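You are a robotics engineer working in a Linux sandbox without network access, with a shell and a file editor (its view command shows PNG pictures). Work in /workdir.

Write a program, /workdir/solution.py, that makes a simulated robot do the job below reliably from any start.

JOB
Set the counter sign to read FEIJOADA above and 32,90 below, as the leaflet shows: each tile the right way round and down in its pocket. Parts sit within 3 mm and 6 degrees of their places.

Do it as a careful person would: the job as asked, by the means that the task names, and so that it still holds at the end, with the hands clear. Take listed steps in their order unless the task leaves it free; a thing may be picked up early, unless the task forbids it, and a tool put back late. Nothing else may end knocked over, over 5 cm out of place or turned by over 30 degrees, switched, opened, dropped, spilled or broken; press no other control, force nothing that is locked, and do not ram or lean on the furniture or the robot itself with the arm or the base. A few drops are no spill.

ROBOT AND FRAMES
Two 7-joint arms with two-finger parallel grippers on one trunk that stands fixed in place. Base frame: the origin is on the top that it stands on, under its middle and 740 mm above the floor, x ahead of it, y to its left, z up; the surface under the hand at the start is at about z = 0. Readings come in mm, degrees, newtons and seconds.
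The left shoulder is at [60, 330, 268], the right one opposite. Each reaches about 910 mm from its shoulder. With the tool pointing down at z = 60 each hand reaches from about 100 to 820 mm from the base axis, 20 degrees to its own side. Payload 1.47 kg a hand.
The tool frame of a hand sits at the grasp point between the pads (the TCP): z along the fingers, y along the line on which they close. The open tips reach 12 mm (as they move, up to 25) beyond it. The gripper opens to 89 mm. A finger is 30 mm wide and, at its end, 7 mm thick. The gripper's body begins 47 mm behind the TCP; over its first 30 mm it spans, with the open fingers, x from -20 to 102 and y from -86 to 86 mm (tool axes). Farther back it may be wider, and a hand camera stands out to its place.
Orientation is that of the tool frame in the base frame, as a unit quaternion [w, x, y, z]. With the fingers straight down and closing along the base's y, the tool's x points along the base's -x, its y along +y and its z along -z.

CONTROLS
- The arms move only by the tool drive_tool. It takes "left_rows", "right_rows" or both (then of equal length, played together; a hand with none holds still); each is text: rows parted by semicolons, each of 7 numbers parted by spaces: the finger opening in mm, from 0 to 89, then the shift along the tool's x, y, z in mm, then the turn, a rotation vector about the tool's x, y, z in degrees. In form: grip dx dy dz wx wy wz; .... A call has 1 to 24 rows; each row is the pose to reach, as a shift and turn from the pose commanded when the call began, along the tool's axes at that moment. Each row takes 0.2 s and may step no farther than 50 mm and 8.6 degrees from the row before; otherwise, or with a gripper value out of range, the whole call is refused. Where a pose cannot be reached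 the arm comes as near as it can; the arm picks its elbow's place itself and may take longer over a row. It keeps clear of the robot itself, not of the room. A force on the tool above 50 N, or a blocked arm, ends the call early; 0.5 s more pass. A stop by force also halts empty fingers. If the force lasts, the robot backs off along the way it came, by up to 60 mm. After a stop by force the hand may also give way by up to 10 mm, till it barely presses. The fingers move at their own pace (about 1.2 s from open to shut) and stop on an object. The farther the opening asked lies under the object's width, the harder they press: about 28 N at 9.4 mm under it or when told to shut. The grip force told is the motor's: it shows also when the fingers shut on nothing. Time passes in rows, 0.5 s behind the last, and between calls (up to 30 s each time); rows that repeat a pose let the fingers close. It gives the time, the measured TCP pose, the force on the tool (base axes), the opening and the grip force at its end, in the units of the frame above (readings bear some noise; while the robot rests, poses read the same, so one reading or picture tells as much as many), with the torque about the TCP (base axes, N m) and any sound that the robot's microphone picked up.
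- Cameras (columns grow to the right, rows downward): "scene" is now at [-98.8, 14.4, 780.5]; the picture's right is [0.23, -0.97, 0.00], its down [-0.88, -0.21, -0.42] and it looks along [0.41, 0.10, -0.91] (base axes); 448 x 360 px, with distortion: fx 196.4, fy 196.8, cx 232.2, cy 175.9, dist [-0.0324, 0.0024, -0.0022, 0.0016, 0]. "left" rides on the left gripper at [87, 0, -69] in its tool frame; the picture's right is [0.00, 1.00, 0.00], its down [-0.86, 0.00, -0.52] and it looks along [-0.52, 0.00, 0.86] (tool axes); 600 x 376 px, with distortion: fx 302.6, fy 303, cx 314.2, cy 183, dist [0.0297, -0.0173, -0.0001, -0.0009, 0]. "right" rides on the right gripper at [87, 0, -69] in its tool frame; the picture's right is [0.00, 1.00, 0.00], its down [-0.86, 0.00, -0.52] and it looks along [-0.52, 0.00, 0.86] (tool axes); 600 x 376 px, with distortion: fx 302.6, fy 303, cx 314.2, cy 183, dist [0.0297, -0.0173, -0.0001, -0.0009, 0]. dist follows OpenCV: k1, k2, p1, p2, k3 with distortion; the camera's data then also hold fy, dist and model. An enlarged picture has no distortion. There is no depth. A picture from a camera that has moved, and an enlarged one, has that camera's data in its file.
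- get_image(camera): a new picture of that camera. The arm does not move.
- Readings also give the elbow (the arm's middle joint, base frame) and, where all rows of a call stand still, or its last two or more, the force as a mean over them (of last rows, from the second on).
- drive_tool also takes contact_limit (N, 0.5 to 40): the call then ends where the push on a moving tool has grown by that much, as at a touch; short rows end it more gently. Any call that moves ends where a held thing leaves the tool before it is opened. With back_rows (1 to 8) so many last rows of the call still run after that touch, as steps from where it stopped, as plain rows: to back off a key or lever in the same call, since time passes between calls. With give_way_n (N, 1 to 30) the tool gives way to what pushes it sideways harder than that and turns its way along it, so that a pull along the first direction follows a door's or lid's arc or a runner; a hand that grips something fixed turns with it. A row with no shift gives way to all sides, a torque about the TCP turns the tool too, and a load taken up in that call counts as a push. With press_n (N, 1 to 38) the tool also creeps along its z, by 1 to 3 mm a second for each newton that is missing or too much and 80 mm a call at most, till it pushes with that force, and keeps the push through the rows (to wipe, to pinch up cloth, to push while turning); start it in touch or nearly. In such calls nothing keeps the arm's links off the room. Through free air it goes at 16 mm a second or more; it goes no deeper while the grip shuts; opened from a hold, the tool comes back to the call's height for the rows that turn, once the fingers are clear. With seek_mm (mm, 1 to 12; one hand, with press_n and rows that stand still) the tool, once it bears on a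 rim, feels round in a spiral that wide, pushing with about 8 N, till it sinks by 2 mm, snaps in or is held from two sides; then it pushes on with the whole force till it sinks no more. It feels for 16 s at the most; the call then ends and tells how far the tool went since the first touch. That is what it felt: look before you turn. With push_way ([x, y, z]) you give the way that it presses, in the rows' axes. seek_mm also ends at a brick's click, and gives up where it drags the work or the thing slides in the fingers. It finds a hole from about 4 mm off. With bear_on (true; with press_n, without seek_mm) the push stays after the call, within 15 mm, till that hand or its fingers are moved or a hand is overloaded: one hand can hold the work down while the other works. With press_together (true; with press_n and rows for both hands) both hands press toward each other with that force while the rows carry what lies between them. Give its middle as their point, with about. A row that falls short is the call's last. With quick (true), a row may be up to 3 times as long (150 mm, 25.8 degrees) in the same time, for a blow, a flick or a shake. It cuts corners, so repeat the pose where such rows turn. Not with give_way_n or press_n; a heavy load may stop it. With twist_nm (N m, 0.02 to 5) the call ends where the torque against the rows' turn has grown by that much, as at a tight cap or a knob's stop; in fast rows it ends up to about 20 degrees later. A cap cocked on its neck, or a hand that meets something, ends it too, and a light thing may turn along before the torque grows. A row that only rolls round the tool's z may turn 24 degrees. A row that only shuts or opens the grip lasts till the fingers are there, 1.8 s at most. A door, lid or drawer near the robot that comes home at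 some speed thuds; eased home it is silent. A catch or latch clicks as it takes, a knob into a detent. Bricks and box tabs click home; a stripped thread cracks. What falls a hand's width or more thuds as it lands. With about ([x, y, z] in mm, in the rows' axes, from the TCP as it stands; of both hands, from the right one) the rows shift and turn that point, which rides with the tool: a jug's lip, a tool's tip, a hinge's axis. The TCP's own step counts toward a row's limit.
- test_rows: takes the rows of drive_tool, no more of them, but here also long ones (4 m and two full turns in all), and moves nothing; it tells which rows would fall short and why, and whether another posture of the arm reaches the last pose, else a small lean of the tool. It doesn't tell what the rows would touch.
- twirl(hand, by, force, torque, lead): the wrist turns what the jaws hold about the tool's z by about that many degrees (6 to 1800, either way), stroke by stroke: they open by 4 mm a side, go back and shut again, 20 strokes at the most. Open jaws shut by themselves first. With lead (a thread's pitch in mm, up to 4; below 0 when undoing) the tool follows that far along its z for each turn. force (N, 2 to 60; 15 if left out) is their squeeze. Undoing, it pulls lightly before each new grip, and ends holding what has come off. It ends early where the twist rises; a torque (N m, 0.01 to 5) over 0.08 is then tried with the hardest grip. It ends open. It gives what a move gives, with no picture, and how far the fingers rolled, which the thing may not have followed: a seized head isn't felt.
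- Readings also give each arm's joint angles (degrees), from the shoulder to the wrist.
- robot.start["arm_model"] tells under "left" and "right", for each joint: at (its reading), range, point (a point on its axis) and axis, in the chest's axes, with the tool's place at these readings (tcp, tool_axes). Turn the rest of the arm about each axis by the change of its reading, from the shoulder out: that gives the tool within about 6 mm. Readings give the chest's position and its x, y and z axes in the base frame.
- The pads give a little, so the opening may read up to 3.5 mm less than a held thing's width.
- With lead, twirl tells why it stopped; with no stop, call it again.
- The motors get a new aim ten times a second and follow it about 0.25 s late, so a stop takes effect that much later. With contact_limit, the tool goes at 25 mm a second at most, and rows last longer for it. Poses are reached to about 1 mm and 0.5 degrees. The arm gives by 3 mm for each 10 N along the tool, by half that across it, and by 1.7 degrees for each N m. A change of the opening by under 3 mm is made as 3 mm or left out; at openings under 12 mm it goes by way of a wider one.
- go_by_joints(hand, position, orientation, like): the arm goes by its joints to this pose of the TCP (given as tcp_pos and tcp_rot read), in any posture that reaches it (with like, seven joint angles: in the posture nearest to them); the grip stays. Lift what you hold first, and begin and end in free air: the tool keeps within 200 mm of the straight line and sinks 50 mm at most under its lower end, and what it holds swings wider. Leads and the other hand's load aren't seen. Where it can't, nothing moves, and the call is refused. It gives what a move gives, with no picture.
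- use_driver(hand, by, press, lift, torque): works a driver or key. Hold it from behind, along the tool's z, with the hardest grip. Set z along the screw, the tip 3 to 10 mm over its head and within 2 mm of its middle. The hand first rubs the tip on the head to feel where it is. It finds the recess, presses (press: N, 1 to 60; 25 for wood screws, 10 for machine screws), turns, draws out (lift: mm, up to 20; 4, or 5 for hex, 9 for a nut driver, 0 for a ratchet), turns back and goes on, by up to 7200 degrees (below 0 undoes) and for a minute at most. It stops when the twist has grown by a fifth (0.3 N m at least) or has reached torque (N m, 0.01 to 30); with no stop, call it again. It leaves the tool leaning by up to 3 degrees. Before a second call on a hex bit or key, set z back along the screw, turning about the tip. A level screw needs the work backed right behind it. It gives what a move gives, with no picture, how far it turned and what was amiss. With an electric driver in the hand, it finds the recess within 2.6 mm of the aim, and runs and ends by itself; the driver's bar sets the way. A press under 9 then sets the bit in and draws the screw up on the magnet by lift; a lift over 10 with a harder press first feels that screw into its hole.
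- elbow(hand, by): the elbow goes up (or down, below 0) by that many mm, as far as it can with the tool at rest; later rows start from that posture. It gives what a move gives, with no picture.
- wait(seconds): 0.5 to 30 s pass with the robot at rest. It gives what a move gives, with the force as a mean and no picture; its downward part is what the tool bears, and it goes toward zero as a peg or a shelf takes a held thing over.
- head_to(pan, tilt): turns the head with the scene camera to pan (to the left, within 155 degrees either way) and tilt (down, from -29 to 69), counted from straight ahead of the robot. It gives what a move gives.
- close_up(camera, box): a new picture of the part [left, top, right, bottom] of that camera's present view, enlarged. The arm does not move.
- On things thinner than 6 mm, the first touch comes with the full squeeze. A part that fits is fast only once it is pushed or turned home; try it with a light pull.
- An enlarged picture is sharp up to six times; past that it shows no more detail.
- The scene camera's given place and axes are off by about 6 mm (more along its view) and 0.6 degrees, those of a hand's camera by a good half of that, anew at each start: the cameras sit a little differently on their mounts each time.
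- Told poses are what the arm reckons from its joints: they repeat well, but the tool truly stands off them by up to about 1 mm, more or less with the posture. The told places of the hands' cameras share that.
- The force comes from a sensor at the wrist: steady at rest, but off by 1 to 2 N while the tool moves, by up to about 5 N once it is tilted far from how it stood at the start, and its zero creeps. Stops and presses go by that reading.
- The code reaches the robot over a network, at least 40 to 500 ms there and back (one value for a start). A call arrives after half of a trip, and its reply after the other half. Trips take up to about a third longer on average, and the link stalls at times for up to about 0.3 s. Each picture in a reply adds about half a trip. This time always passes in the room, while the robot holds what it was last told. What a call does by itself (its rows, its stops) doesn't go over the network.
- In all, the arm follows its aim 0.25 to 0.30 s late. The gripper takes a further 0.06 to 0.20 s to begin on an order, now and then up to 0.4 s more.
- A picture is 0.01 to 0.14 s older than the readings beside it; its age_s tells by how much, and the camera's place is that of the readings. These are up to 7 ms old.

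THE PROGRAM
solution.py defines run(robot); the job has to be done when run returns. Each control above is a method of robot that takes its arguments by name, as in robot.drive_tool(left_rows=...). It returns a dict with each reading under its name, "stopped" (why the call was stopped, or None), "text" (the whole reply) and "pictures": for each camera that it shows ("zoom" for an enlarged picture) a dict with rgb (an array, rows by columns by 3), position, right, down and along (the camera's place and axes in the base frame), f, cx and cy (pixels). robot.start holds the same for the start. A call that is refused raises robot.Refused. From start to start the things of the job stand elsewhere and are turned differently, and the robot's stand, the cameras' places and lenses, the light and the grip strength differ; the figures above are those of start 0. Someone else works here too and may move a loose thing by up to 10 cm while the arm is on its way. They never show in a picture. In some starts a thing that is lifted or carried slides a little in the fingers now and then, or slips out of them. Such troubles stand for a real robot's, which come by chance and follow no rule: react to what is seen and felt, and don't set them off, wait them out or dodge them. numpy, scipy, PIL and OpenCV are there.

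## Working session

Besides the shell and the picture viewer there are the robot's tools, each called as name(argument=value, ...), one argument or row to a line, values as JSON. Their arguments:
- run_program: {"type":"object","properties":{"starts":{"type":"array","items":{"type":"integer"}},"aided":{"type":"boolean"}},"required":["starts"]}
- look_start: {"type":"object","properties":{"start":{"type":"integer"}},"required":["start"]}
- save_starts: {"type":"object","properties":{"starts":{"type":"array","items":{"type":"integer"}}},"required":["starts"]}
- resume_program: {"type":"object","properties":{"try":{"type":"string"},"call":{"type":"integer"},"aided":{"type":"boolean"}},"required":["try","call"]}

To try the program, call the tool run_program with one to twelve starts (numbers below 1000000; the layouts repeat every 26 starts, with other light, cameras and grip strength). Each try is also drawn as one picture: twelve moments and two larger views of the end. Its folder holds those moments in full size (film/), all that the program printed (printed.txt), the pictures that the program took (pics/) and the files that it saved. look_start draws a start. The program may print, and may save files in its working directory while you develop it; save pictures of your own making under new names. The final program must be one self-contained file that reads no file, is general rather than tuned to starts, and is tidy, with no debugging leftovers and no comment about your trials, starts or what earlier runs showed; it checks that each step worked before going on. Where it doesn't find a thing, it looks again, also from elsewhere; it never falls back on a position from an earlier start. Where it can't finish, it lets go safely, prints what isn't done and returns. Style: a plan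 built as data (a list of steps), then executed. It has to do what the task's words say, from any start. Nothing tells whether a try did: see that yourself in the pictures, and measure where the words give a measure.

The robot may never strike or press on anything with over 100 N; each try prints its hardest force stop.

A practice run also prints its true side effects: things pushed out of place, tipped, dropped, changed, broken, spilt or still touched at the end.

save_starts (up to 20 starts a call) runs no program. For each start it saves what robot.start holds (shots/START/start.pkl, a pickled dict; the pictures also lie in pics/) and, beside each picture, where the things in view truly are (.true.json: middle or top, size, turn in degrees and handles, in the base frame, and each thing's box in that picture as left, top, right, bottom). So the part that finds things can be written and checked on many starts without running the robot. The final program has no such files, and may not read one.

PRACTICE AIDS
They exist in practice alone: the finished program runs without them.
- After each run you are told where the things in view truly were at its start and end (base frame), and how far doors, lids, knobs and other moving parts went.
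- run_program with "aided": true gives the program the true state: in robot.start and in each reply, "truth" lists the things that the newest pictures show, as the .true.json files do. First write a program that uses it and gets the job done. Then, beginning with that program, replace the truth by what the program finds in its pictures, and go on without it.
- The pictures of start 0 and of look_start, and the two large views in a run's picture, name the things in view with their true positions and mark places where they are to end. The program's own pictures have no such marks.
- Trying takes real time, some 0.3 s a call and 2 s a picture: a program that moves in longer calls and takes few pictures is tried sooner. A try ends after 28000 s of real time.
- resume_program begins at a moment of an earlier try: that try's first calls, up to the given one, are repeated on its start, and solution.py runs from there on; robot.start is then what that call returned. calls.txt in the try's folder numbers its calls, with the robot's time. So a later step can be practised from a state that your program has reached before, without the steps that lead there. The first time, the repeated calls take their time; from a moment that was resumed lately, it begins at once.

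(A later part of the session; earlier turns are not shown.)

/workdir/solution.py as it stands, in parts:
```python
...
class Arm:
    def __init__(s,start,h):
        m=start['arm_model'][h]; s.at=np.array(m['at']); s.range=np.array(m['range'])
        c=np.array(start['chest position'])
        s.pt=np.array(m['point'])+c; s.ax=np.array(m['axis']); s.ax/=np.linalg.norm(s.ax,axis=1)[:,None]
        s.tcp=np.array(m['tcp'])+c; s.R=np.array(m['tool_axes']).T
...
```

View /workdir/view/a.png

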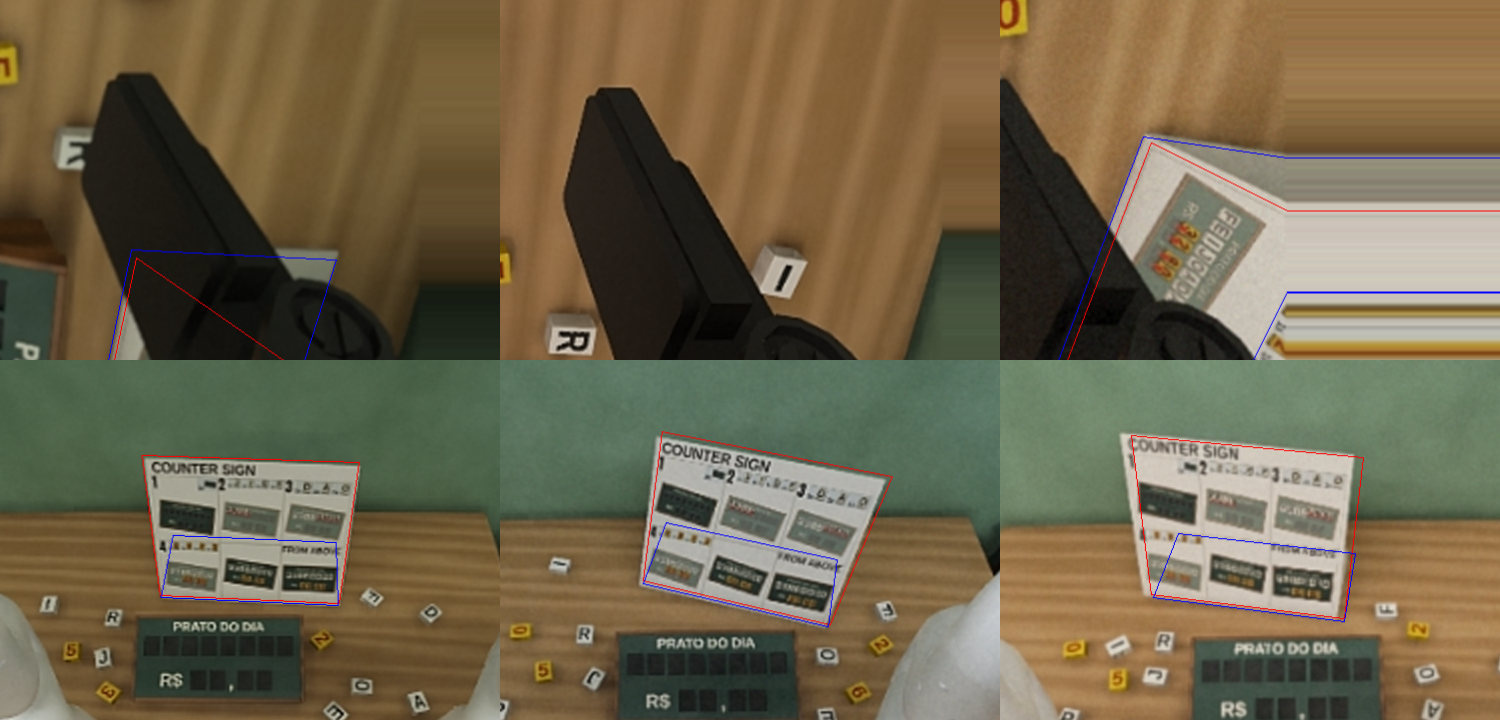

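```bash
cd /workdir; cat > src/p0_head.py <<'EOF'
"""Set the counter sign to read FEIJOADA above and 32,90 below.

The hand cameras find the sign and read the tiles. Each tile is then gripped by its top and
bottom edge, measured in the hand, felt into its pocket and looked at again. A tile that cannot
go straight to its pocket is first laid down on a free part of the table.
Lengths are in mm and angles in degrees; a pose is a 4 x 4 matrix.
"""
import heapq
import itertools
from dataclasses import dataclass

import cv2
import numpy as np
from scipy.optimize import least_squares
from scipy.spatial.transform import Rotation

# ------------------------------------------------------------------------------ the things

TEXT = "FEIJOADA3290"
TILE = np.array([32.0, 42.0, 18.0])
POCKET = np.array([32.8, 42.8, 6.0])
POCKETS = [(40.0 * i - 140.0, 22.0) for i in range(8)] + [(u, -50.0) for u in (-40, 0, 56, 96)]
SIGN_HALF, SIGN_HEIGHT, SIGN_SLOPE = (180.0, 93.0), 48.4, 15.0
SHEET_WIDTH, SHEET_LENGTH, SHEET_SLOPE, LEAFLET_DEPTH = 420.0, 304.0, 60.0, 193.0
EITHER_WAY_UP = "IO0"

# Outlines of the characters about the middle of a tile, in tenths of a millimetre.
GLYPHS = {
@GLYPHS@
}

EOF
cat > src/p1_geom.py <<'EOF'
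# ------------------------------------------------------------------------------ geometry

X, Y, Z = np.eye(3)
inv, norm = np.linalg.inv, np.linalg.norm


def nudge(six):
    """The pose (or poses) for a shift followed by a rotation vector."""
    six = np.asarray(six, float)
    pose = np.tile(np.eye(4), six.shape[:-1] + (1, 1))
    pose[..., :3, :3] = Rotation.from_rotvec(six[..., 3:], degrees=True).as_matrix()
    pose[..., :3, 3] = six[..., :3]
    return pose


def as_six(pose):
    return np.r_[pose[:3, 3], Rotation.from_matrix(pose[:3, :3]).as_rotvec(degrees=True)]


def shift(x=0.0, y=0.0, z=0.0):
    return nudge([x, y, z, 0, 0, 0])


def turn(axis, angle):
    return nudge(np.r_[0, 0, 0, axis * angle])


def apply(pose, points):
    """Points carried by one pose, or by each of a stack of poses."""
    return points @ np.swapaxes(pose[..., :3, :3], -1, -2) + (
        pose[:3, 3] if pose.ndim == 2 else pose[:, None, :3, 3])


def grid(*axes):
    return np.stack(np.meshgrid(*axes, indexing="ij"), -1).reshape(-1, len(axes)).astype(float)


def span(half, step):
    return np.arange(-int(half / step), int(half / step) + 1) * step


def apart(a, b):
    """Distance and angle between two poses."""
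    six = as_six(inv(a) @ b)
    return norm(six[:3]), norm(six[3:])


def on_table(places):
    """Poses for rows of x, y and heading."""
    places = np.asarray(places, float)
    six = np.zeros(places.shape[:-1] + (6,))
    six[..., [0, 1, 5]] = places
    return nudge(six)


# The sign's face and the leaflet's sheet, from their places on the table: x along the writing,
# y up the page, z out of it. A tile has the same axes, from the middle of its printed face.
FACE = shift(z=SIGN_HEIGHT) @ turn(X, SIGN_SLOPE)
SHEET = shift(y=-LEAFLET_DEPTH / 2, z=2.0) @ turn(X, SHEET_SLOPE)


def seat(pocket):
    """The pose of a tile that is down in a pocket, from the sign's face."""
    return shift(*POCKETS[pocket], TILE[2] - POCKET[2])


@dataclass(eq=False)
class Tile:
    glyph: str
    pose: np.ndarray
    sharpness: float = 0.0      # pixels per millimetre of the picture that it was read in

    @property
    def place(self):
        return self.pose[:3, 3]


EOF
cat > src/p2_vision.py <<'EOF'
# ------------------------------------------------------------------------------ seeing


class Picture:
    """A camera's picture, with its told pose and the pose corrected by its mount's error."""

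    def __init__(self, data, camera, mount):
        self.data, self.camera = data, camera
        self.rgb = np.asarray(data["rgb"], np.float32)
        self.green = np.ascontiguousarray(self.rgb[..., 1])
        self.told = np.eye(4)
        axes = np.array([data["right"], data["down"], data["along"]], float).T
        self.told[:3, :3] = Rotation.from_matrix(axes).as_matrix()
        self.told[:3, 3] = data["position"]
        self.pose = self.told @ nudge(mount)

    def pixels(self, local):
        """Pixels of points in the camera's axes; far off the picture for what it can't see."""
        data = self.data
        depth = np.maximum(local[..., 2], 1.0)
        x, y = local[..., 0] / depth, local[..., 1] / depth
        r2 = x * x + y * y
        k1, k2, p1, p2, k3 = (float(k) for k in data.get("dist", (0, 0, 0, 0, 0)))
        gain = 1 + r2 * (k1 + r2 * (k2 + r2 * k3))
        u = x * gain + 2 * p1 * x * y + p2 * (r2 + 2 * x * x)
        v = y * gain + 2 * p2 * x * y + p1 * (r2 + 2 * y * y)
        pixels = np.stack([data["f"] * u + data["cx"],
                           data.get("fy", data["f"]) * v + data["cy"]], -1)
        pixels[(r2 > 3) | (depth <= 1)] = -1e4
        return pixels

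    def project(self, pose, points):
        return self.pixels(apply((inv(self.pose) @ pose).astype(points.dtype), points))

    def shows(self, point, border=12):
        u, v = self.project(np.eye(4), point[None])[0]
        height, width = self.green.shape
        return border < u < width - border and border < v < height - border

    def sharpness(self, point):
        return self.data["f"] / norm(point - self.pose[:3, 3])


def sample(image, pixels):
    """The image at a two-dimensional array of pixels; NaN beyond its border."""
    return cv2.remap(image, pixels.astype(np.float32), None, cv2.INTER_LINEAR,
                     borderMode=cv2.BORDER_CONSTANT, borderValue=(np.nan,) * 3)


def likeness(picture, image, poses, points, patterns):
    """Correlation of the image with each pattern (a column) laid at each pose (a row)."""
    patterns = patterns - patterns.mean(0)
    patterns = (patterns / norm(patterns, axis=0)).astype(np.float32)
    scores = []
    for first in range(0, len(poses), 2000):
        seen = sample(image, picture.project(poses[first:first + 2000],
                                             points.astype(np.float32)))
        inside = np.isfinite(seen)
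        seen = np.nan_to_num(seen)
        seen = (seen - seen.sum(1, keepdims=True) / (inside.sum(1, keepdims=True) + 1e-6)) * inside
        scores.append(seen @ patterns / (norm(seen, axis=1, keepdims=True) + 1e-3))
    return np.vstack(scores)


def best_place(picture, image, model, around, searches):
    """The place on the table (x, y, heading) where a patterned face fits best, and how well."""
    face, points, pattern = model
    for halves, steps in searches:
        places = around + grid(*(span(half, step) for half, step in zip(halves, steps)))
        scores = likeness(picture, image, on_table(places) @ face, points, pattern[:, None])[:, 0]
        around = places[scores.argmax()]
    return around, scores.max()


def sign_model():
    points = grid(span(196, 7.0), span(110, 11.0), [0])
    u, v = points[:, :2].T
    pattern = np.where((abs(u) < SIGN_HALF[0] - 7) & (abs(v) < SIGN_HALF[1] - 8), 1.0, -1.0)
    for pocket in POCKETS:
        pattern[(abs(points[:, :2] - pocket) < POCKET[:2] / 2).all(1)] = 0.0
    return FACE, points, pattern


def find_sign(picture, around=None):
    """Look for the green face with its grey pockets, amid brown wood."""
    red, green, _ = cv2.GaussianBlur(picture.rgb, (0, 0), 0.7).transpose(2, 0, 1)
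    hue = (green - red) / (green + red + 10)
    face, points, pattern = sign_model()
    if around is None:
        around, _ = best_place(picture, hue, (face, points[::5], pattern[::5]),
                               np.array([320.0, 0.0, -90.0]), [((220, 520, 45), (15, 15, 9))])
    return best_place(picture, hue, (face, points, pattern), around,
                      [((40, 64, 9), (5, 4, 3)), ((4, 4, 2), (1, 1, 0.5))])


def find_leaflet(picture, sign_place):
    """Look behind the sign for the border of the white sheet."""
    points, pattern = [], []
    for depth, value in ((22, 1), (6, 1), (-7, -1), (-22, -1)):
        half, top = SHEET_WIDTH / 2 - depth, SHEET_LENGTH - depth
        ring = np.vstack([grid(np.linspace(-half, half, 20), [depth, top], [0]),
                          grid([-half, half], np.linspace(depth, top, 14), [0])])
        points.append(ring)
        pattern += [value] * len(ring)
    return best_place(picture, picture.rgb.min(2), (SHEET, np.vstack(points), np.array(pattern)),
                      sign_place + [290, 0, 0],
                      [((160, 260, 36), (14, 14, 6)), ((14, 14, 6), (2, 2, 1))])


def edges_of(rings, step, height=0.0):
    """Points along closed outlines, each with the direction to the right of the line."""
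    points, normals = [], []
    for ring in rings:
        for a, b in zip(ring, np.roll(ring, -1, 0)):
            length = norm(b - a)
            count = int(length / step)
            for part in (np.arange(count) + 1) / (count + 1):
                points.append([*(a + part * (b - a)), height])
                normals.append([(b - a)[1] / length, (a - b)[0] / length, 0.0])
    return np.array(points).reshape(-1, 3), np.array(normals).reshape(-1, 3)


def find_marks(picture, pose, edges, reach, green=False):
    """Where dark-to-bright edges truly lie: rows of model point, pixel and pixel-to-mm normal."""
    points, normals = edges
    if len(points) == 0:
        return np.zeros((0, 7))
    sides = np.cross(Z, normals)
    sides[norm(sides, axis=1) < 0.5] = Y
    blur = max(0.8 / picture.sharpness(apply(pose, points).mean(0)), 0.4)
    step, edge = blur / 4, 6
    across = span(reach + edge * step, step)
    lines = points[:, None] + across[:, None] * normals[:, None]
    colours = np.mean([sample(picture.rgb, picture.project(pose, lines + t * sides[:, None]))
                       for t in (-0.8, 0.0, 0.8)], 0)
    whole = np.isfinite(colours).all((1, 2))
    colours = np.nan_to_num(colours)
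    slope = cv2.GaussianBlur(np.gradient(colours[..., 1], axis=1), (13, 1), 2.5)
    rows, best = np.arange(len(points)), slope[:, edge:-edge].argmax(1) + edge
    before, peak, after = (slope[rows, best + k] for k in (-1, 0, 1))
    dark, bright = colours[rows, best - edge], colours[rows, best + edge]
    good = whole & (bright[:, 1] > 1.25 * dark[:, 1] + 4) & (peak > np.maximum(before, after))
    if green:
        good &= bright[:, 1] > 1.12 * bright[:, 0]
    offset = across[best] + step * (after - before) / (2 * (2 * peak - before - after) + 1e-9)
    found = (points + offset[:, None] * normals)[good]
    pixel = picture.project(pose, found)
    along = picture.project(pose, found + sides[good]) - pixel
    normal = along[:, ::-1] * [-1, 1] / norm(along, axis=1, keepdims=True)
    return np.c_[points[good], pixel, normal / picture.sharpness(pose[:3, 3])]


def misses(picture, seen_from_camera, marks):
    """How far each mark lies off the model's edge, in mm across the line of sight."""
    pixels = picture.pixels(apply(seen_from_camera, marks[:, :3]))
    return ((pixels - marks[:, 3:5]) * marks[:, 5:7]).sum(1)


def settle(picture, pose, edges, spread, reaches, green=False):
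    """Move a pose, within a spread for each of its six freedoms, till its edges fit."""
    spread = np.asarray(spread, float)
    free, six, to_camera = spread > 0, np.zeros(6), inv(picture.pose) @ pose
    noise = 0.1 + 0.3 / picture.sharpness(pose[:3, 3])
    for reach in reaches:
        marks = find_marks(picture, pose @ nudge(six), edges, reach, green)
        if len(marks) < 8:
            break

        def errors(values):
            six[free] = values
            off = misses(picture, to_camera @ nudge(six), marks) / noise
            return np.r_[off / (1 + off * off / 4) ** 0.25, values / spread[free]]

        six[free] = least_squares(errors, six[free], max_nfev=12, xtol=1e-3).x
    return pose @ nudge(six)


def pocket_edges(pockets):
    corners = np.array([[-1, -1], [1, -1], [1, 1], [-1, 1]]) * POCKET[:2] / 2
    return edges_of([corners + POCKETS[k] for k in pockets], 9.0)


class Reader:
    """Reads the characters on tiles and measures where the tiles are."""

    RAISED = 0.3
    POINTS = grid(span(14, 1.75), span(19, 1.9), [RAISED])

    def __init__(self):
        self.names = list(GLYPHS)
        self.edges, patterns = {}, []
        for name, text in GLYPHS.items():
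            rings = [np.array([pair.split(",") for pair in ring.split()], float) / 10
                     for ring in text.split("|")]
            ink = np.zeros((420, 320), np.float32)
            cv2.fillPoly(ink, [np.int32(np.round(ring * 10 + (160, 210))) for ring in rings], 1.0)
            ink = cv2.GaussianBlur(ink, (0, 0), 10)
            patterns.append(-sample(ink, self.POINTS[None, :, :2] * 10 + (160, 210))[0])
            areas = [cv2.contourArea(np.float32(ring), True) for ring in rings]
            rings = [ring if (area > 0) == (abs(area) == max(np.abs(areas))) else ring[::-1]
                     for ring, area in zip(rings, areas)]
            self.edges[name] = edges_of(rings, 2.0, self.RAISED)
        self.patterns = np.array(patterns).T

    def scores(self, picture, poses):
        return likeness(picture, picture.green, poses, self.POINTS, self.patterns)

    def score(self, picture, glyph, pose):
        """How well a tile with this character, in its colours, shows at this pose."""
        column = self.names.index(glyph)
        colours = sample(picture.rgb, picture.project(pose, self.POINTS[None]))[0]
        if not np.isfinite(colours).all():
            return 0.0
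        pattern = self.patterns[:, column]
        ground, ink = (np.median(colours[part], 0) for part in (pattern > -0.1, pattern < -0.8))
        yellow = ground[2] < 0.52 * ground[1]
        if yellow != glyph.isdigit() or ink[1] > 0.7 * ground[1]:
            return 0.0
        return float(self.scores(picture, pose[None])[0, column])

    def spots(self, picture, plane, halves):
        """Points on a plane where dark strokes lie on a white or yellow ground."""
        us, vs = span(halves[0], 1.5), span(halves[1], 1.5)
        points = grid(us, vs, [0]).astype(np.float32).reshape(len(us), len(vs), 3)
        view = np.nan_to_num(sample(picture.rgb, picture.project(plane, points)))
        disc = cv2.getStructuringElement(cv2.MORPH_ELLIPSE, (9, 9))
        red, green, blue = cv2.morphologyEx(view, cv2.MORPH_CLOSE, disc).transpose(2, 0, 1)
        white = (blue > 0.66 * red) & (green < 1.2 * red)
        yellow = (blue < 0.45 * green) & (green > 0.6 * red)
        ink = (view[..., 1] < 0.6 * green) & (green > 45) & (white | yellow)
        density = cv2.GaussianBlur(np.float32(ink), (0, 0), 5.5)
        peaks = (density > 0.11) & (density == cv2.dilate(density, np.ones((15, 15))))
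        return apply(plane, points[peaks].astype(float))

    def read(self, picture, around, spread):
        """The tile that lies near a pose, turned any way, or None."""
        poses = around @ on_table(grid(span(6, 2.0), span(6, 2.0), np.arange(0, 360, 12.0)))
        scores = self.scores(picture, poses)
        best, best_score = None, 0.86
        for column in np.argsort(-scores.max(0))[:3]:
            if scores[:, column].max() > max(0.62, scores.max() - 0.15):
                glyph = self.names[column]
                pose = settle(picture, poses[scores[:, column].argmax()], self.edges[glyph],
                              spread, (2.5, 1.5))
                score = self.score(picture, glyph, pose)
                if score > best_score:
                    best, best_score = Tile(glyph, pose, picture.sharpness(pose[:3, 3])), score
        return best

    def tiles(self, picture, plane, halves, wanted, spread=(9, 9, 0, 0, 0, 30)):
        """The tiles whose faces lie in a plane, at spots that pass the test `wanted`."""
        found = []
        for spot in self.spots(picture, plane, halves):
            if wanted(spot) and all(norm(spot - tile.place) > 20 for tile in found):
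                around = plane.copy()
                around[:3, 3] = spot
                tile = self.read(picture, around, spread)
                if tile and all(norm(tile.place - other.place) > 20 for other in found):
                    found.append(tile)
        return found


EOF
cat > build.py <<'EOF'
import glob,sys
s=''.join(open(f).read() for f in sorted(glob.glob('/workdir/src/p*.py')))
s=s.replace('@GLYPHS@\n',open('/workdir/src/glyph_block.txt').read())
open('/workdir/sol.py','w').write(s)
if len(sys.argv)>1:
    for f in sys.argv[1:]:
        if f!='final': s+='\n\n'+open(f).read()
    open('/workdir/solution.py','w').write(s)
EOF
cat > t_vis.py <<'EOF'
from sol import *
import pickle,time,sys
L=pickle.load(open('layouts.pkl','rb')); rd=Reader()
for s in map(int,sys.argv[1:]):
    l=L[s]; S=pickle.load(open(l['dir']+'/shots.pkl','rb')); t0=time.time()
    pics=[Picture(p,p['cam'],np.zeros(6)) for p in S if p['tag'] in ('front','outer','scenez')]
    sc=[Picture(p,p['cam'],np.zeros(6)) for p in S if p['tag']=='scene'][0]
    sg,a=find_sign(sc); lf,b=find_leaflet(sc,sg); e=sg-l['sign']
    t1=time.time(); seen=set(); bad=[]; worst=0;wy=0; mins=1
    for p in pics:
        for t in rd.tiles(p,shift(320,0,18),(440,900),lambda s:True):
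            d=[np.hypot(t.place[0]-u[1],t.place[1]-u[2]) for u in l['tiles']]; k=int(np.argmin(d)); u=l['tiles'][k]
            m=180 if t.glyph in 'IO0' else 360
            dy=(np.degrees(np.arctan2(t.pose[1,0],t.pose[0,0]))-u[3]+m/2)%m-m/2
            if d[k]>25 or u[0]!=t.glyph or abs(dy)>6: bad.append((p.data['tag'],t.glyph,u[0],t.place[:2].round().tolist(),round(dy),round(rd.score(p,t.glyph,t.pose),2)))
            else: seen.add(k); worst=max(worst,d[k]); wy=max(wy,abs(dy)); mins=min(mins,rd.score(p,t.glyph,t.pose))
    print(s,'sign',e.round(1),round(a,2),'leaf',(lf-l['leaflet']-e*[1,1,0]).round(),round(b,2),'miss',[u[:3] for k,u in enumerate(l['tiles']) if k not in seen],'bad',bad,f'{worst:.0f}mm {wy:.1f}deg {mins:.2f} t {t1-t0:.1f} {time.time()-t1:.1f}',flush=True)
EOF
python3 build.py; export OMP_NUM_THREADS=1 OPENBLAS_NUM_THREADS=1; python3 t_vis.py $(seq 0 12) > /tmp/a.txt 2>&1 & python3 t_vis.py $(seq 13 25) > /tmp/b.txt 2>&1; wait; cat /tmp/a.txt /tmp/b.txt
```

```text
0 sign [-4.  -3.  -0.5] 0.93 leaf [ 2. -3. -0.] 0.88 miss [] bad [] 11mm 2.7deg 0.96 t 0.6 1.7
1 sign [-6.   1.   0.5] 0.83 leaf [2. 0. 0.] 0.86 miss [] bad [] 9mm 2.7deg 0.95 t 0.5 2.4
2 sign [ 2.  13.  -0.5] 0.94 leaf [ 4. -4. -0.] 0.8 miss [] bad [] 17mm 1.1deg 0.94 t 0.4 1.8
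3 sign [-9.  -7.  -0.5] 0.93 leaf [ 2.  0. -0.] 0.86 miss [] bad [('front', 'O', 'O', [294.0, -104.0], -7, 0.94)] 13mm 3.5deg 0.93 t 0.4 1.5
4 sign [ 2.   2.  -0.5] 0.95 leaf [ 5. -2. -2.] 0.85 miss [] bad [] 8mm 4.1deg 0.95 t 0.4 1.5
5 sign [ 1.   5.  -0.5] 0.76 leaf [4. 4. 0.] 0.8 miss [] bad [] 11mm 1.7deg 0.93 t 0.4 2.0
6 sign [-2.  6.  0.] 0.94 leaf [ 2.  4. -1.] 0.87 miss [] bad [] 14mm 2.1deg 0.92 t 0.4 1.7
7 sign [-5.  -1.   0.5] 0.92 leaf [ 2.  6. -0.] 0.88 miss [] bad [] 9mm 3.0deg 0.88 t 0.4 1.9
8 sign [-4.   1.   0.5] 0.93 leaf [ 2.  6. -0.] 0.89 miss [] bad [('scenez', 'D', 'O', [300.0, -236.0], 2, 0.87)] 12mm 4.8deg 0.93 t 0.4 1.5
9 sign [-8.   6.   0.5] 0.92 leaf [ 2. -1.  0.] 0.87 miss [('3', 109.0, 2.0)] bad [] 18mm 4.3deg 0.90 t 0.4 1.9
10 sign [4.  5.  0.5] 0.95 leaf [ 7.  3. -2.] 0.85 miss [('2', 315.0, -136.0)] bad [] 6mm 2.3deg 0.95 t 0.4 1.6
11 sign [ 1.   5.  -0.5] 0.94 leaf [ 3.  2. -2.] 0.86 miss [('2', 352.0, -123.0)] bad [] 10mm 2.9deg 0.97 t 0.4 1.8
12 sign [ 0.  13.   0.5] 0.94 leaf [9. 7. 0.] 0.85 miss [] bad [] 13mm 1.5deg 0.91 t 0.4 1.9
13 sign [-7.  3.  0.] 0.94 leaf [ 3.  4. -1.] 0.87 miss [] bad [] 7mm 4.6deg 0.95 t 0.6 2.1
14 sign [-9.   5.   0.5] 0.94 leaf [ 5. -1.  2.] 0.85 miss [('E', 98.0, -16.0)] bad [] 11mm 3.2deg 0.97 t 0.4 1.9
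15 sign [12.  0.  0.] 0.92 leaf [ 5.  4. -1.] 0.87 miss [('O', 482.0, -145.0)] bad [('front', 'O', 'O', [477.0, -149.0], -6, 0.95)] 14mm 1.4deg 0.87 t 0.5 1.8
16 sign [-2.   2.  -0.5] 0.94 leaf [ 3.  2. -2.] 0.87 miss [] bad [] 9mm 1.6deg 0.95 t 0.4 1.9
17 sign [-1.  -3.  -0.5] 0.94 leaf [ 8. -1. -0.] 0.86 miss [] bad [] 10mm 1.4deg 0.97 t 0.4 1.8
18 sign [-3.   1.  -0.5] 0.93 leaf [ 3. -5. -0.] 0.88 miss [] bad [] 9mm 3.1deg 0.93 t 0.4 1.7
19 sign [-3. 11.  1.] 0.95 leaf [7. 8. 1.] 0.85 miss [] bad [('front', 'O', 'O', [423.0, -80.0], -6, 0.94)] 12mm 1.5deg 0.91 t 0.4 1.8
20 sign [-2. -1. -1.] 0.88 leaf [ 6. -5.  1.] 0.84 miss [] bad [] 11mm 3.1deg 0.95 t 0.5 2.0
21 sign [ 4.  -5.  -0.5] 0.93 leaf [ 6. -3.  2.] 0.85 miss [] bad [] 7mm 1.3deg 0.96 t 0.4 1.9
22 sign [ 1.   0.  -0.5] 0.95 leaf [ 8.  3. -0.] 0.85 miss [] bad [] 9mm 2.1deg 0.93 t 0.4 2.0
23 sign [0. 4. 0.] 0.94 leaf [ 8.  2. -1.] 0.84 miss [] bad [] 12mm 1.3deg 0.96 t 0.4 2.1
24 sign [13.   0.   0.5] 0.94 leaf [10.  4. -0.] 0.84 miss [] bad [] 16mm 1.9deg 0.88 t 0.4 1.7
25 sign [ 5. 11.  0.] 0.92 leaf [13. 18.  0.] 0.71 miss [] bad [] 19mm 1.5deg 0.96 t 0.4 1.8
```

```bash
cd /workdir; ls; cat build.py; cat src/p0_head.py; cat src/p1_geom.py
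```

```text
build.py
devlib.py
glyphs.pkl
glyphs.py
kin.py
layouts.pkl
main.py
meas1.py
meas2.py
meas3.py
meas4.py
mkdata.py
pics
runs
shots
sol.py
solution.py
src
start0
t_vis.py
view
import glob,sys
s=''.join(open(f).read() for f in sorted(glob.glob('/workdir/src/p*.py')))
s=s.replace('@GLYPHS@\n',open('/workdir/src/glyph_block.txt').read())
open('/workdir/sol.py','w').write(s)
if len(sys.argv)>1:
    for f in sys.argv[1:]:
        if f!='final': s+='\n\n'+open(f).read()
    open('/workdir/solution.py','w').write(s)
"""Set the counter sign to read FEIJOADA above and 32,90 below.

The hand cameras find the sign and read the tiles. Each tile is then gripped by its top and
bottom edge, measured in the hand, felt into its pocket and looked at again. A tile that cannot
go straight to its pocket is first laid down on a free part of the table.
Lengths are in mm and angles in degrees; a pose is a 4 x 4 matrix.
"""
import heapq
import itertools
from dataclasses import dataclass

import cv2
import numpy as np
from scipy.optimize import least_squares
from scipy.spatial.transform import Rotation

# ------------------------------------------------------------------------------ the things

TEXT = "FEIJOADA3290"
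TILE = np.array([32.0, 42.0, 18.0])
POCKET = np.array([32.8, 42.8, 6.0])
POCKETS = [(40.0 * i - 140.0, 22.0) for i in range(8)] + [(u, -50.0) for u in (-40, 0, 56, 96)]
SIGN_HALF, SIGN_HEIGHT, SIGN_SLOPE = (180.0, 93.0), 48.4, 15.0
SHEET_WIDTH, SHEET_LENGTH, SHEET_SLOPE, LEAFLET_DEPTH = 420.0, 304.0, 60.0, 193.0
EITHER_WAY_UP = "IO0"

# Outlines of the characters about the middle of a tile, in tenths of a millimetre.
GLYPHS = {
@GLYPHS@
}

# ------------------------------------------------------------------------------ geometry

X, Y, Z = np.eye(3)
inv, norm = np.linalg.inv, np.linalg.norm


def nudge(six):
    """The pose (or poses) for a shift followed by a rotation vector."""
    six = np.asarray(six, float)
    pose = np.tile(np.eye(4), six.shape[:-1] + (1, 1))
    pose[..., :3, :3] = Rotation.from_rotvec(six[..., 3:], degrees=True).as_matrix()
    pose[..., :3, 3] = six[..., :3]
    return pose


def as_six(pose):
    return np.r_[pose[:3, 3], Rotation.from_matrix(pose[:3, :3]).as_rotvec(degrees=True)]


def shift(x=0.0, y=0.0, z=0.0):
    return nudge([x, y, z, 0, 0, 0])


def turn(axis, angle):
    return nudge(np.r_[0, 0, 0, axis * angle])


def apply(pose, points):
    """Points carried by one pose, or by each of a stack of poses."""
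    return points @ np.swapaxes(pose[..., :3, :3], -1, -2) + (
        pose[:3, 3] if pose.ndim == 2 else pose[:, None, :3, 3])


def grid(*axes):
    return np.stack(np.meshgrid(*axes, indexing="ij"), -1).reshape(-1, len(axes)).astype(float)


def span(half, step):
    return np.arange(-int(half / step), int(half / step) + 1) * step


def apart(a, b):
    """Distance and angle between two poses."""
    six = as_six(inv(a) @ b)
    return norm(six[:3]), norm(six[3:])


def on_table(places):
    """Poses for rows of x, y and heading."""
    places = np.asarray(places, float)
    six = np.zeros(places.shape[:-1] + (6,))
    six[..., [0, 1, 5]] = places
    return nudge(six)


# The sign's face and the leaflet's sheet, from their places on the table: x along the writing,
# y up the page, z out of it. A tile has the same axes, from the middle of its printed face.
FACE = shift(z=SIGN_HEIGHT) @ turn(X, SIGN_SLOPE)
SHEET = shift(y=-LEAFLET_DEPTH / 2, z=2.0) @ turn(X, SHEET_SLOPE)


def seat(pocket):
    """The pose of a tile that is down in a pocket, from the sign's face."""
    return shift(*POCKETS[pocket], TILE[2] - POCKET[2])


@dataclass(eq=False)
class Tile:
    glyph: str
    pose: np.ndarray
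    sharpness: float = 0.0      # pixels per millimetre of the picture that it was read in

    @property
    def place(self):
        return self.pose[:3, 3]
```

```bash
cd /workdir; cat src/p2_vision.py; wc src/glyph_block.txt
```

```text
# ------------------------------------------------------------------------------ seeing


class Picture:
    """A camera's picture, with its told pose and the pose corrected by its mount's error."""

    def __init__(self, data, camera, mount):
        self.data, self.camera = data, camera
        self.rgb = np.asarray(data["rgb"], np.float32)
        self.green = np.ascontiguousarray(self.rgb[..., 1])
        self.told = np.eye(4)
        axes = np.array([data["right"], data["down"], data["along"]], float).T
        self.told[:3, :3] = Rotation.from_matrix(axes).as_matrix()
        self.told[:3, 3] = data["position"]
        self.pose = self.told @ nudge(mount)

    def pixels(self, local):
        """Pixels of points in the camera's axes; far off the picture for what it can't see."""
        data = self.data
        depth = np.maximum(local[..., 2], 1.0)
        x, y = local[..., 0] / depth, local[..., 1] / depth
        r2 = x * x + y * y
        k1, k2, p1, p2, k3 = (float(k) for k in data.get("dist", (0, 0, 0, 0, 0)))
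        gain = 1 + r2 * (k1 + r2 * (k2 + r2 * k3))
        u = x * gain + 2 * p1 * x * y + p2 * (r2 + 2 * x * x)
        v = y * gain + 2 * p2 * x * y + p1 * (r2 + 2 * y * y)
        pixels = np.stack([data["f"] * u + data["cx"],
                           data.get("fy", data["f"]) * v + data["cy"]], -1)
        pixels[(r2 > 3) | (depth <= 1)] = -1e4
        return pixels

    def project(self, pose, points):
        return self.pixels(apply((inv(self.pose) @ pose).astype(points.dtype), points))

    def shows(self, point, border=12):
        u, v = self.project(np.eye(4), point[None])[0]
        height, width = self.green.shape
        return border < u < width - border and border < v < height - border

    def sharpness(self, point):
        return self.data["f"] / norm(point - self.pose[:3, 3])


def sample(image, pixels):
    """The image at a two-dimensional array of pixels; NaN beyond its border."""
    return cv2.remap(image, pixels.astype(np.float32), None, cv2.INTER_LINEAR,
                     borderMode=cv2.BORDER_CONSTANT, borderValue=(np.nan,) * 3)


def likeness(picture, image, poses, points, patterns):
    """Correlation of the image with each pattern (a column) laid at each pose (a row)."""
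    patterns = patterns - patterns.mean(0)
    patterns = (patterns / norm(patterns, axis=0)).astype(np.float32)
    scores = []
    for first in range(0, len(poses), 2000):
        seen = sample(image, picture.project(poses[first:first + 2000],
                                             points.astype(np.float32)))
        inside = np.isfinite(seen)
        seen = np.nan_to_num(seen)
        seen = (seen - seen.sum(1, keepdims=True) / (inside.sum(1, keepdims=True) + 1e-6)) * inside
        scores.append(seen @ patterns / (norm(seen, axis=1, keepdims=True) + 1e-3))
    return np.vstack(scores)


def best_place(picture, image, model, around, searches):
    """The place on the table (x, y, heading) where a patterned face fits best, and how well."""
    face, points, pattern = model
    for halves, steps in searches:
        places = around + grid(*(span(half, step) for half, step in zip(halves, steps)))
        scores = likeness(picture, image, on_table(places) @ face, points, pattern[:, None])[:, 0]
        around = places[scores.argmax()]
    return around, scores.max()


def sign_model():
    points = grid(span(196, 7.0), span(110, 11.0), [0])
    u, v = points[:, :2].T
    pattern = np.where((abs(u) < SIGN_HALF[0] - 7) & (abs(v) < SIGN_HALF[1] - 8), 1.0, -1.0)
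    for pocket in POCKETS:
        pattern[(abs(points[:, :2] - pocket) < POCKET[:2] / 2).all(1)] = 0.0
    return FACE, points, pattern


def find_sign(picture, around=None):
    """Look for the green face with its grey pockets, amid brown wood."""
    red, green, _ = cv2.GaussianBlur(picture.rgb, (0, 0), 0.7).transpose(2, 0, 1)
    hue = (green - red) / (green + red + 10)
    face, points, pattern = sign_model()
    if around is None:
        around, _ = best_place(picture, hue, (face, points[::5], pattern[::5]),
                               np.array([320.0, 0.0, -90.0]), [((220, 520, 45), (15, 15, 9))])
    return best_place(picture, hue, (face, points, pattern), around,
                      [((40, 64, 9), (5, 4, 3)), ((4, 4, 2), (1, 1, 0.5))])


def find_leaflet(picture, sign_place):
    """Look behind the sign for the border of the white sheet."""
    points, pattern = [], []
    for depth, value in ((22, 1), (6, 1), (-7, -1), (-22, -1)):
        half, top = SHEET_WIDTH / 2 - depth, SHEET_LENGTH - depth
        ring = np.vstack([grid(np.linspace(-half, half, 20), [depth, top], [0]),
                          grid([-half, half], np.linspace(depth, top, 14), [0])])
        points.append(ring)
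        pattern += [value] * len(ring)
    return best_place(picture, picture.rgb.min(2), (SHEET, np.vstack(points), np.array(pattern)),
                      sign_place + [290, 0, 0],
                      [((160, 260, 36), (14, 14, 6)), ((14, 14, 6), (2, 2, 1))])


def edges_of(rings, step, height=0.0):
    """Points along closed outlines, each with the direction to the right of the line."""
    points, normals = [], []
    for ring in rings:
        for a, b in zip(ring, np.roll(ring, -1, 0)):
            length = norm(b - a)
            count = int(length / step)
            for part in (np.arange(count) + 1) / (count + 1):
                points.append([*(a + part * (b - a)), height])
                normals.append([(b - a)[1] / length, (a - b)[0] / length, 0.0])
    return np.array(points).reshape(-1, 3), np.array(normals).reshape(-1, 3)


def find_marks(picture, pose, edges, reach, green=False):
    """Where dark-to-bright edges truly lie: rows of model point, pixel and pixel-to-mm normal."""
    points, normals = edges
    if len(points) == 0:
        return np.zeros((0, 7))
    sides = np.cross(Z, normals)
    sides[norm(sides, axis=1) < 0.5] = Y
    blur = max(0.8 / picture.sharpness(apply(pose, points).mean(0)), 0.4)
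    step, edge = blur / 4, 6
    across = span(reach + edge * step, step)
    lines = points[:, None] + across[:, None] * normals[:, None]
    colours = np.mean([sample(picture.rgb, picture.project(pose, lines + t * sides[:, None]))
                       for t in (-0.8, 0.0, 0.8)], 0)
    whole = np.isfinite(colours).all((1, 2))
    colours = np.nan_to_num(colours)
    slope = cv2.GaussianBlur(np.gradient(colours[..., 1], axis=1), (13, 1), 2.5)
    rows, best = np.arange(len(points)), slope[:, edge:-edge].argmax(1) + edge
    before, peak, after = (slope[rows, best + k] for k in (-1, 0, 1))
    dark, bright = colours[rows, best - edge], colours[rows, best + edge]
    good = whole & (bright[:, 1] > 1.25 * dark[:, 1] + 4) & (peak > np.maximum(before, after))
    if green:
        good &= bright[:, 1] > 1.12 * bright[:, 0]
    offset = across[best] + step * (after - before) / (2 * (2 * peak - before - after) + 1e-9)
    found = (points + offset[:, None] * normals)[good]
    pixel = picture.project(pose, found)
    along = picture.project(pose, found + sides[good]) - pixel
    normal = along[:, ::-1] * [-1, 1] / norm(along, axis=1, keepdims=True)
    return np.c_[points[good], pixel, normal / picture.sharpness(pose[:3, 3])]


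def misses(picture, seen_from_camera, marks):
    """How far each mark lies off the model's edge, in mm across the line of sight."""
    pixels = picture.pixels(apply(seen_from_camera, marks[:, :3]))
    return ((pixels - marks[:, 3:5]) * marks[:, 5:7]).sum(1)


def settle(picture, pose, edges, spread, reaches, green=False):
    """Move a pose, within a spread for each of its six freedoms, till its edges fit."""
    spread = np.asarray(spread, float)
    free, six, to_camera = spread > 0, np.zeros(6), inv(picture.pose) @ pose
    noise = 0.1 + 0.3 / picture.sharpness(pose[:3, 3])
    for reach in reaches:
        marks = find_marks(picture, pose @ nudge(six), edges, reach, green)
        if len(marks) < 8:
            break

        def errors(values):
            six[free] = values
            off = misses(picture, to_camera @ nudge(six), marks) / noise
            return np.r_[off / (1 + off * off / 4) ** 0.25, values / spread[free]]

        six[free] = least_squares(errors, six[free], max_nfev=12, xtol=1e-3).x
    return pose @ nudge(six)


def pocket_edges(pockets):
    corners = np.array([[-1, -1], [1, -1], [1, 1], [-1, 1]]) * POCKET[:2] / 2
    return edges_of([corners + POCKETS[k] for k in pockets], 9.0)


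class Reader:
    """Reads the characters on tiles and measures where the tiles are."""

    RAISED = 0.3
    POINTS = grid(span(14, 1.75), span(19, 1.9), [RAISED])

    def __init__(self):
        self.names = list(GLYPHS)
        self.edges, patterns = {}, []
        for name, text in GLYPHS.items():
            rings = [np.array([pair.split(",") for pair in ring.split()], float) / 10
                     for ring in text.split("|")]
            ink = np.zeros((420, 320), np.float32)
            cv2.fillPoly(ink, [np.int32(np.round(ring * 10 + (160, 210))) for ring in rings], 1.0)
            ink = cv2.GaussianBlur(ink, (0, 0), 10)
            patterns.append(-sample(ink, self.POINTS[None, :, :2] * 10 + (160, 210))[0])
            areas = [cv2.contourArea(np.float32(ring), True) for ring in rings]
            rings = [ring if (area > 0) == (abs(area) == max(np.abs(areas))) else ring[::-1]
                     for ring, area in zip(rings, areas)]
            self.edges[name] = edges_of(rings, 2.0, self.RAISED)
        self.patterns = np.array(patterns).T

    def scores(self, picture, poses):
        return likeness(picture, picture.green, poses, self.POINTS, self.patterns)

    def score(self, picture, glyph, pose):
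        """How well a tile with this character, in its colours, shows at this pose."""
        column = self.names.index(glyph)
        colours = sample(picture.rgb, picture.project(pose, self.POINTS[None]))[0]
        if not np.isfinite(colours).all():
            return 0.0
        pattern = self.patterns[:, column]
        ground, ink = (np.median(colours[part], 0) for part in (pattern > -0.1, pattern < -0.8))
        yellow = ground[2] < 0.52 * ground[1]
        if yellow != glyph.isdigit() or ink[1] > 0.7 * ground[1]:
            return 0.0
        return float(self.scores(picture, pose[None])[0, column])

    def spots(self, picture, plane, halves):
        """Points on a plane where dark strokes lie on a white or yellow ground."""
        us, vs = span(halves[0], 1.5), span(halves[1], 1.5)
        points = grid(us, vs, [0]).astype(np.float32).reshape(len(us), len(vs), 3)
        view = np.nan_to_num(sample(picture.rgb, picture.project(plane, points)))
        disc = cv2.getStructuringElement(cv2.MORPH_ELLIPSE, (9, 9))
        red, green, blue = cv2.morphologyEx(view, cv2.MORPH_CLOSE, disc).transpose(2, 0, 1)
        white = (blue > 0.66 * red) & (green < 1.2 * red)
        yellow = (blue < 0.45 * green) & (green > 0.6 * red)
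        ink = (view[..., 1] < 0.6 * green) & (green > 45) & (white | yellow)
        density = cv2.GaussianBlur(np.float32(ink), (0, 0), 5.5)
        peaks = (density > 0.11) & (density == cv2.dilate(density, np.ones((15, 15))))
        return apply(plane, points[peaks].astype(float))

    def read(self, picture, around, spread):
        """The tile that lies near a pose, turned any way, or None."""
        poses = around @ on_table(grid(span(6, 2.0), span(6, 2.0), np.arange(0, 360, 12.0)))
        scores = self.scores(picture, poses)
        best, best_score = None, 0.86
        for column in np.argsort(-scores.max(0))[:3]:
            if scores[:, column].max() > max(0.62, scores.max() - 0.15):
                glyph = self.names[column]
                pose = settle(picture, poses[scores[:, column].argmax()], self.edges[glyph],
                              spread, (2.5, 1.5))
                score = self.score(picture, glyph, pose)
                if score > best_score:
                    best, best_score = Tile(glyph, pose, picture.sharpness(pose[:3, 3])), score
        return best

    def tiles(self, picture, plane, halves, wanted, spread=(9, 9, 0, 0, 0, 30)):
        """The tiles whose faces lie in a plane, at spots that pass the test `wanted`."""
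        found = []
        for spot in self.spots(picture, plane, halves):
            if wanted(spot) and all(norm(spot - tile.place) > 20 for tile in found):
                around = plane.copy()
                around[:3, 3] = spot
                tile = self.read(picture, around, spread)
                if tile and all(norm(tile.place - other.place) > 20 for other in found):
                    found.append(tile)
        return found


  45  499 3845 src/glyph_block.txt
```

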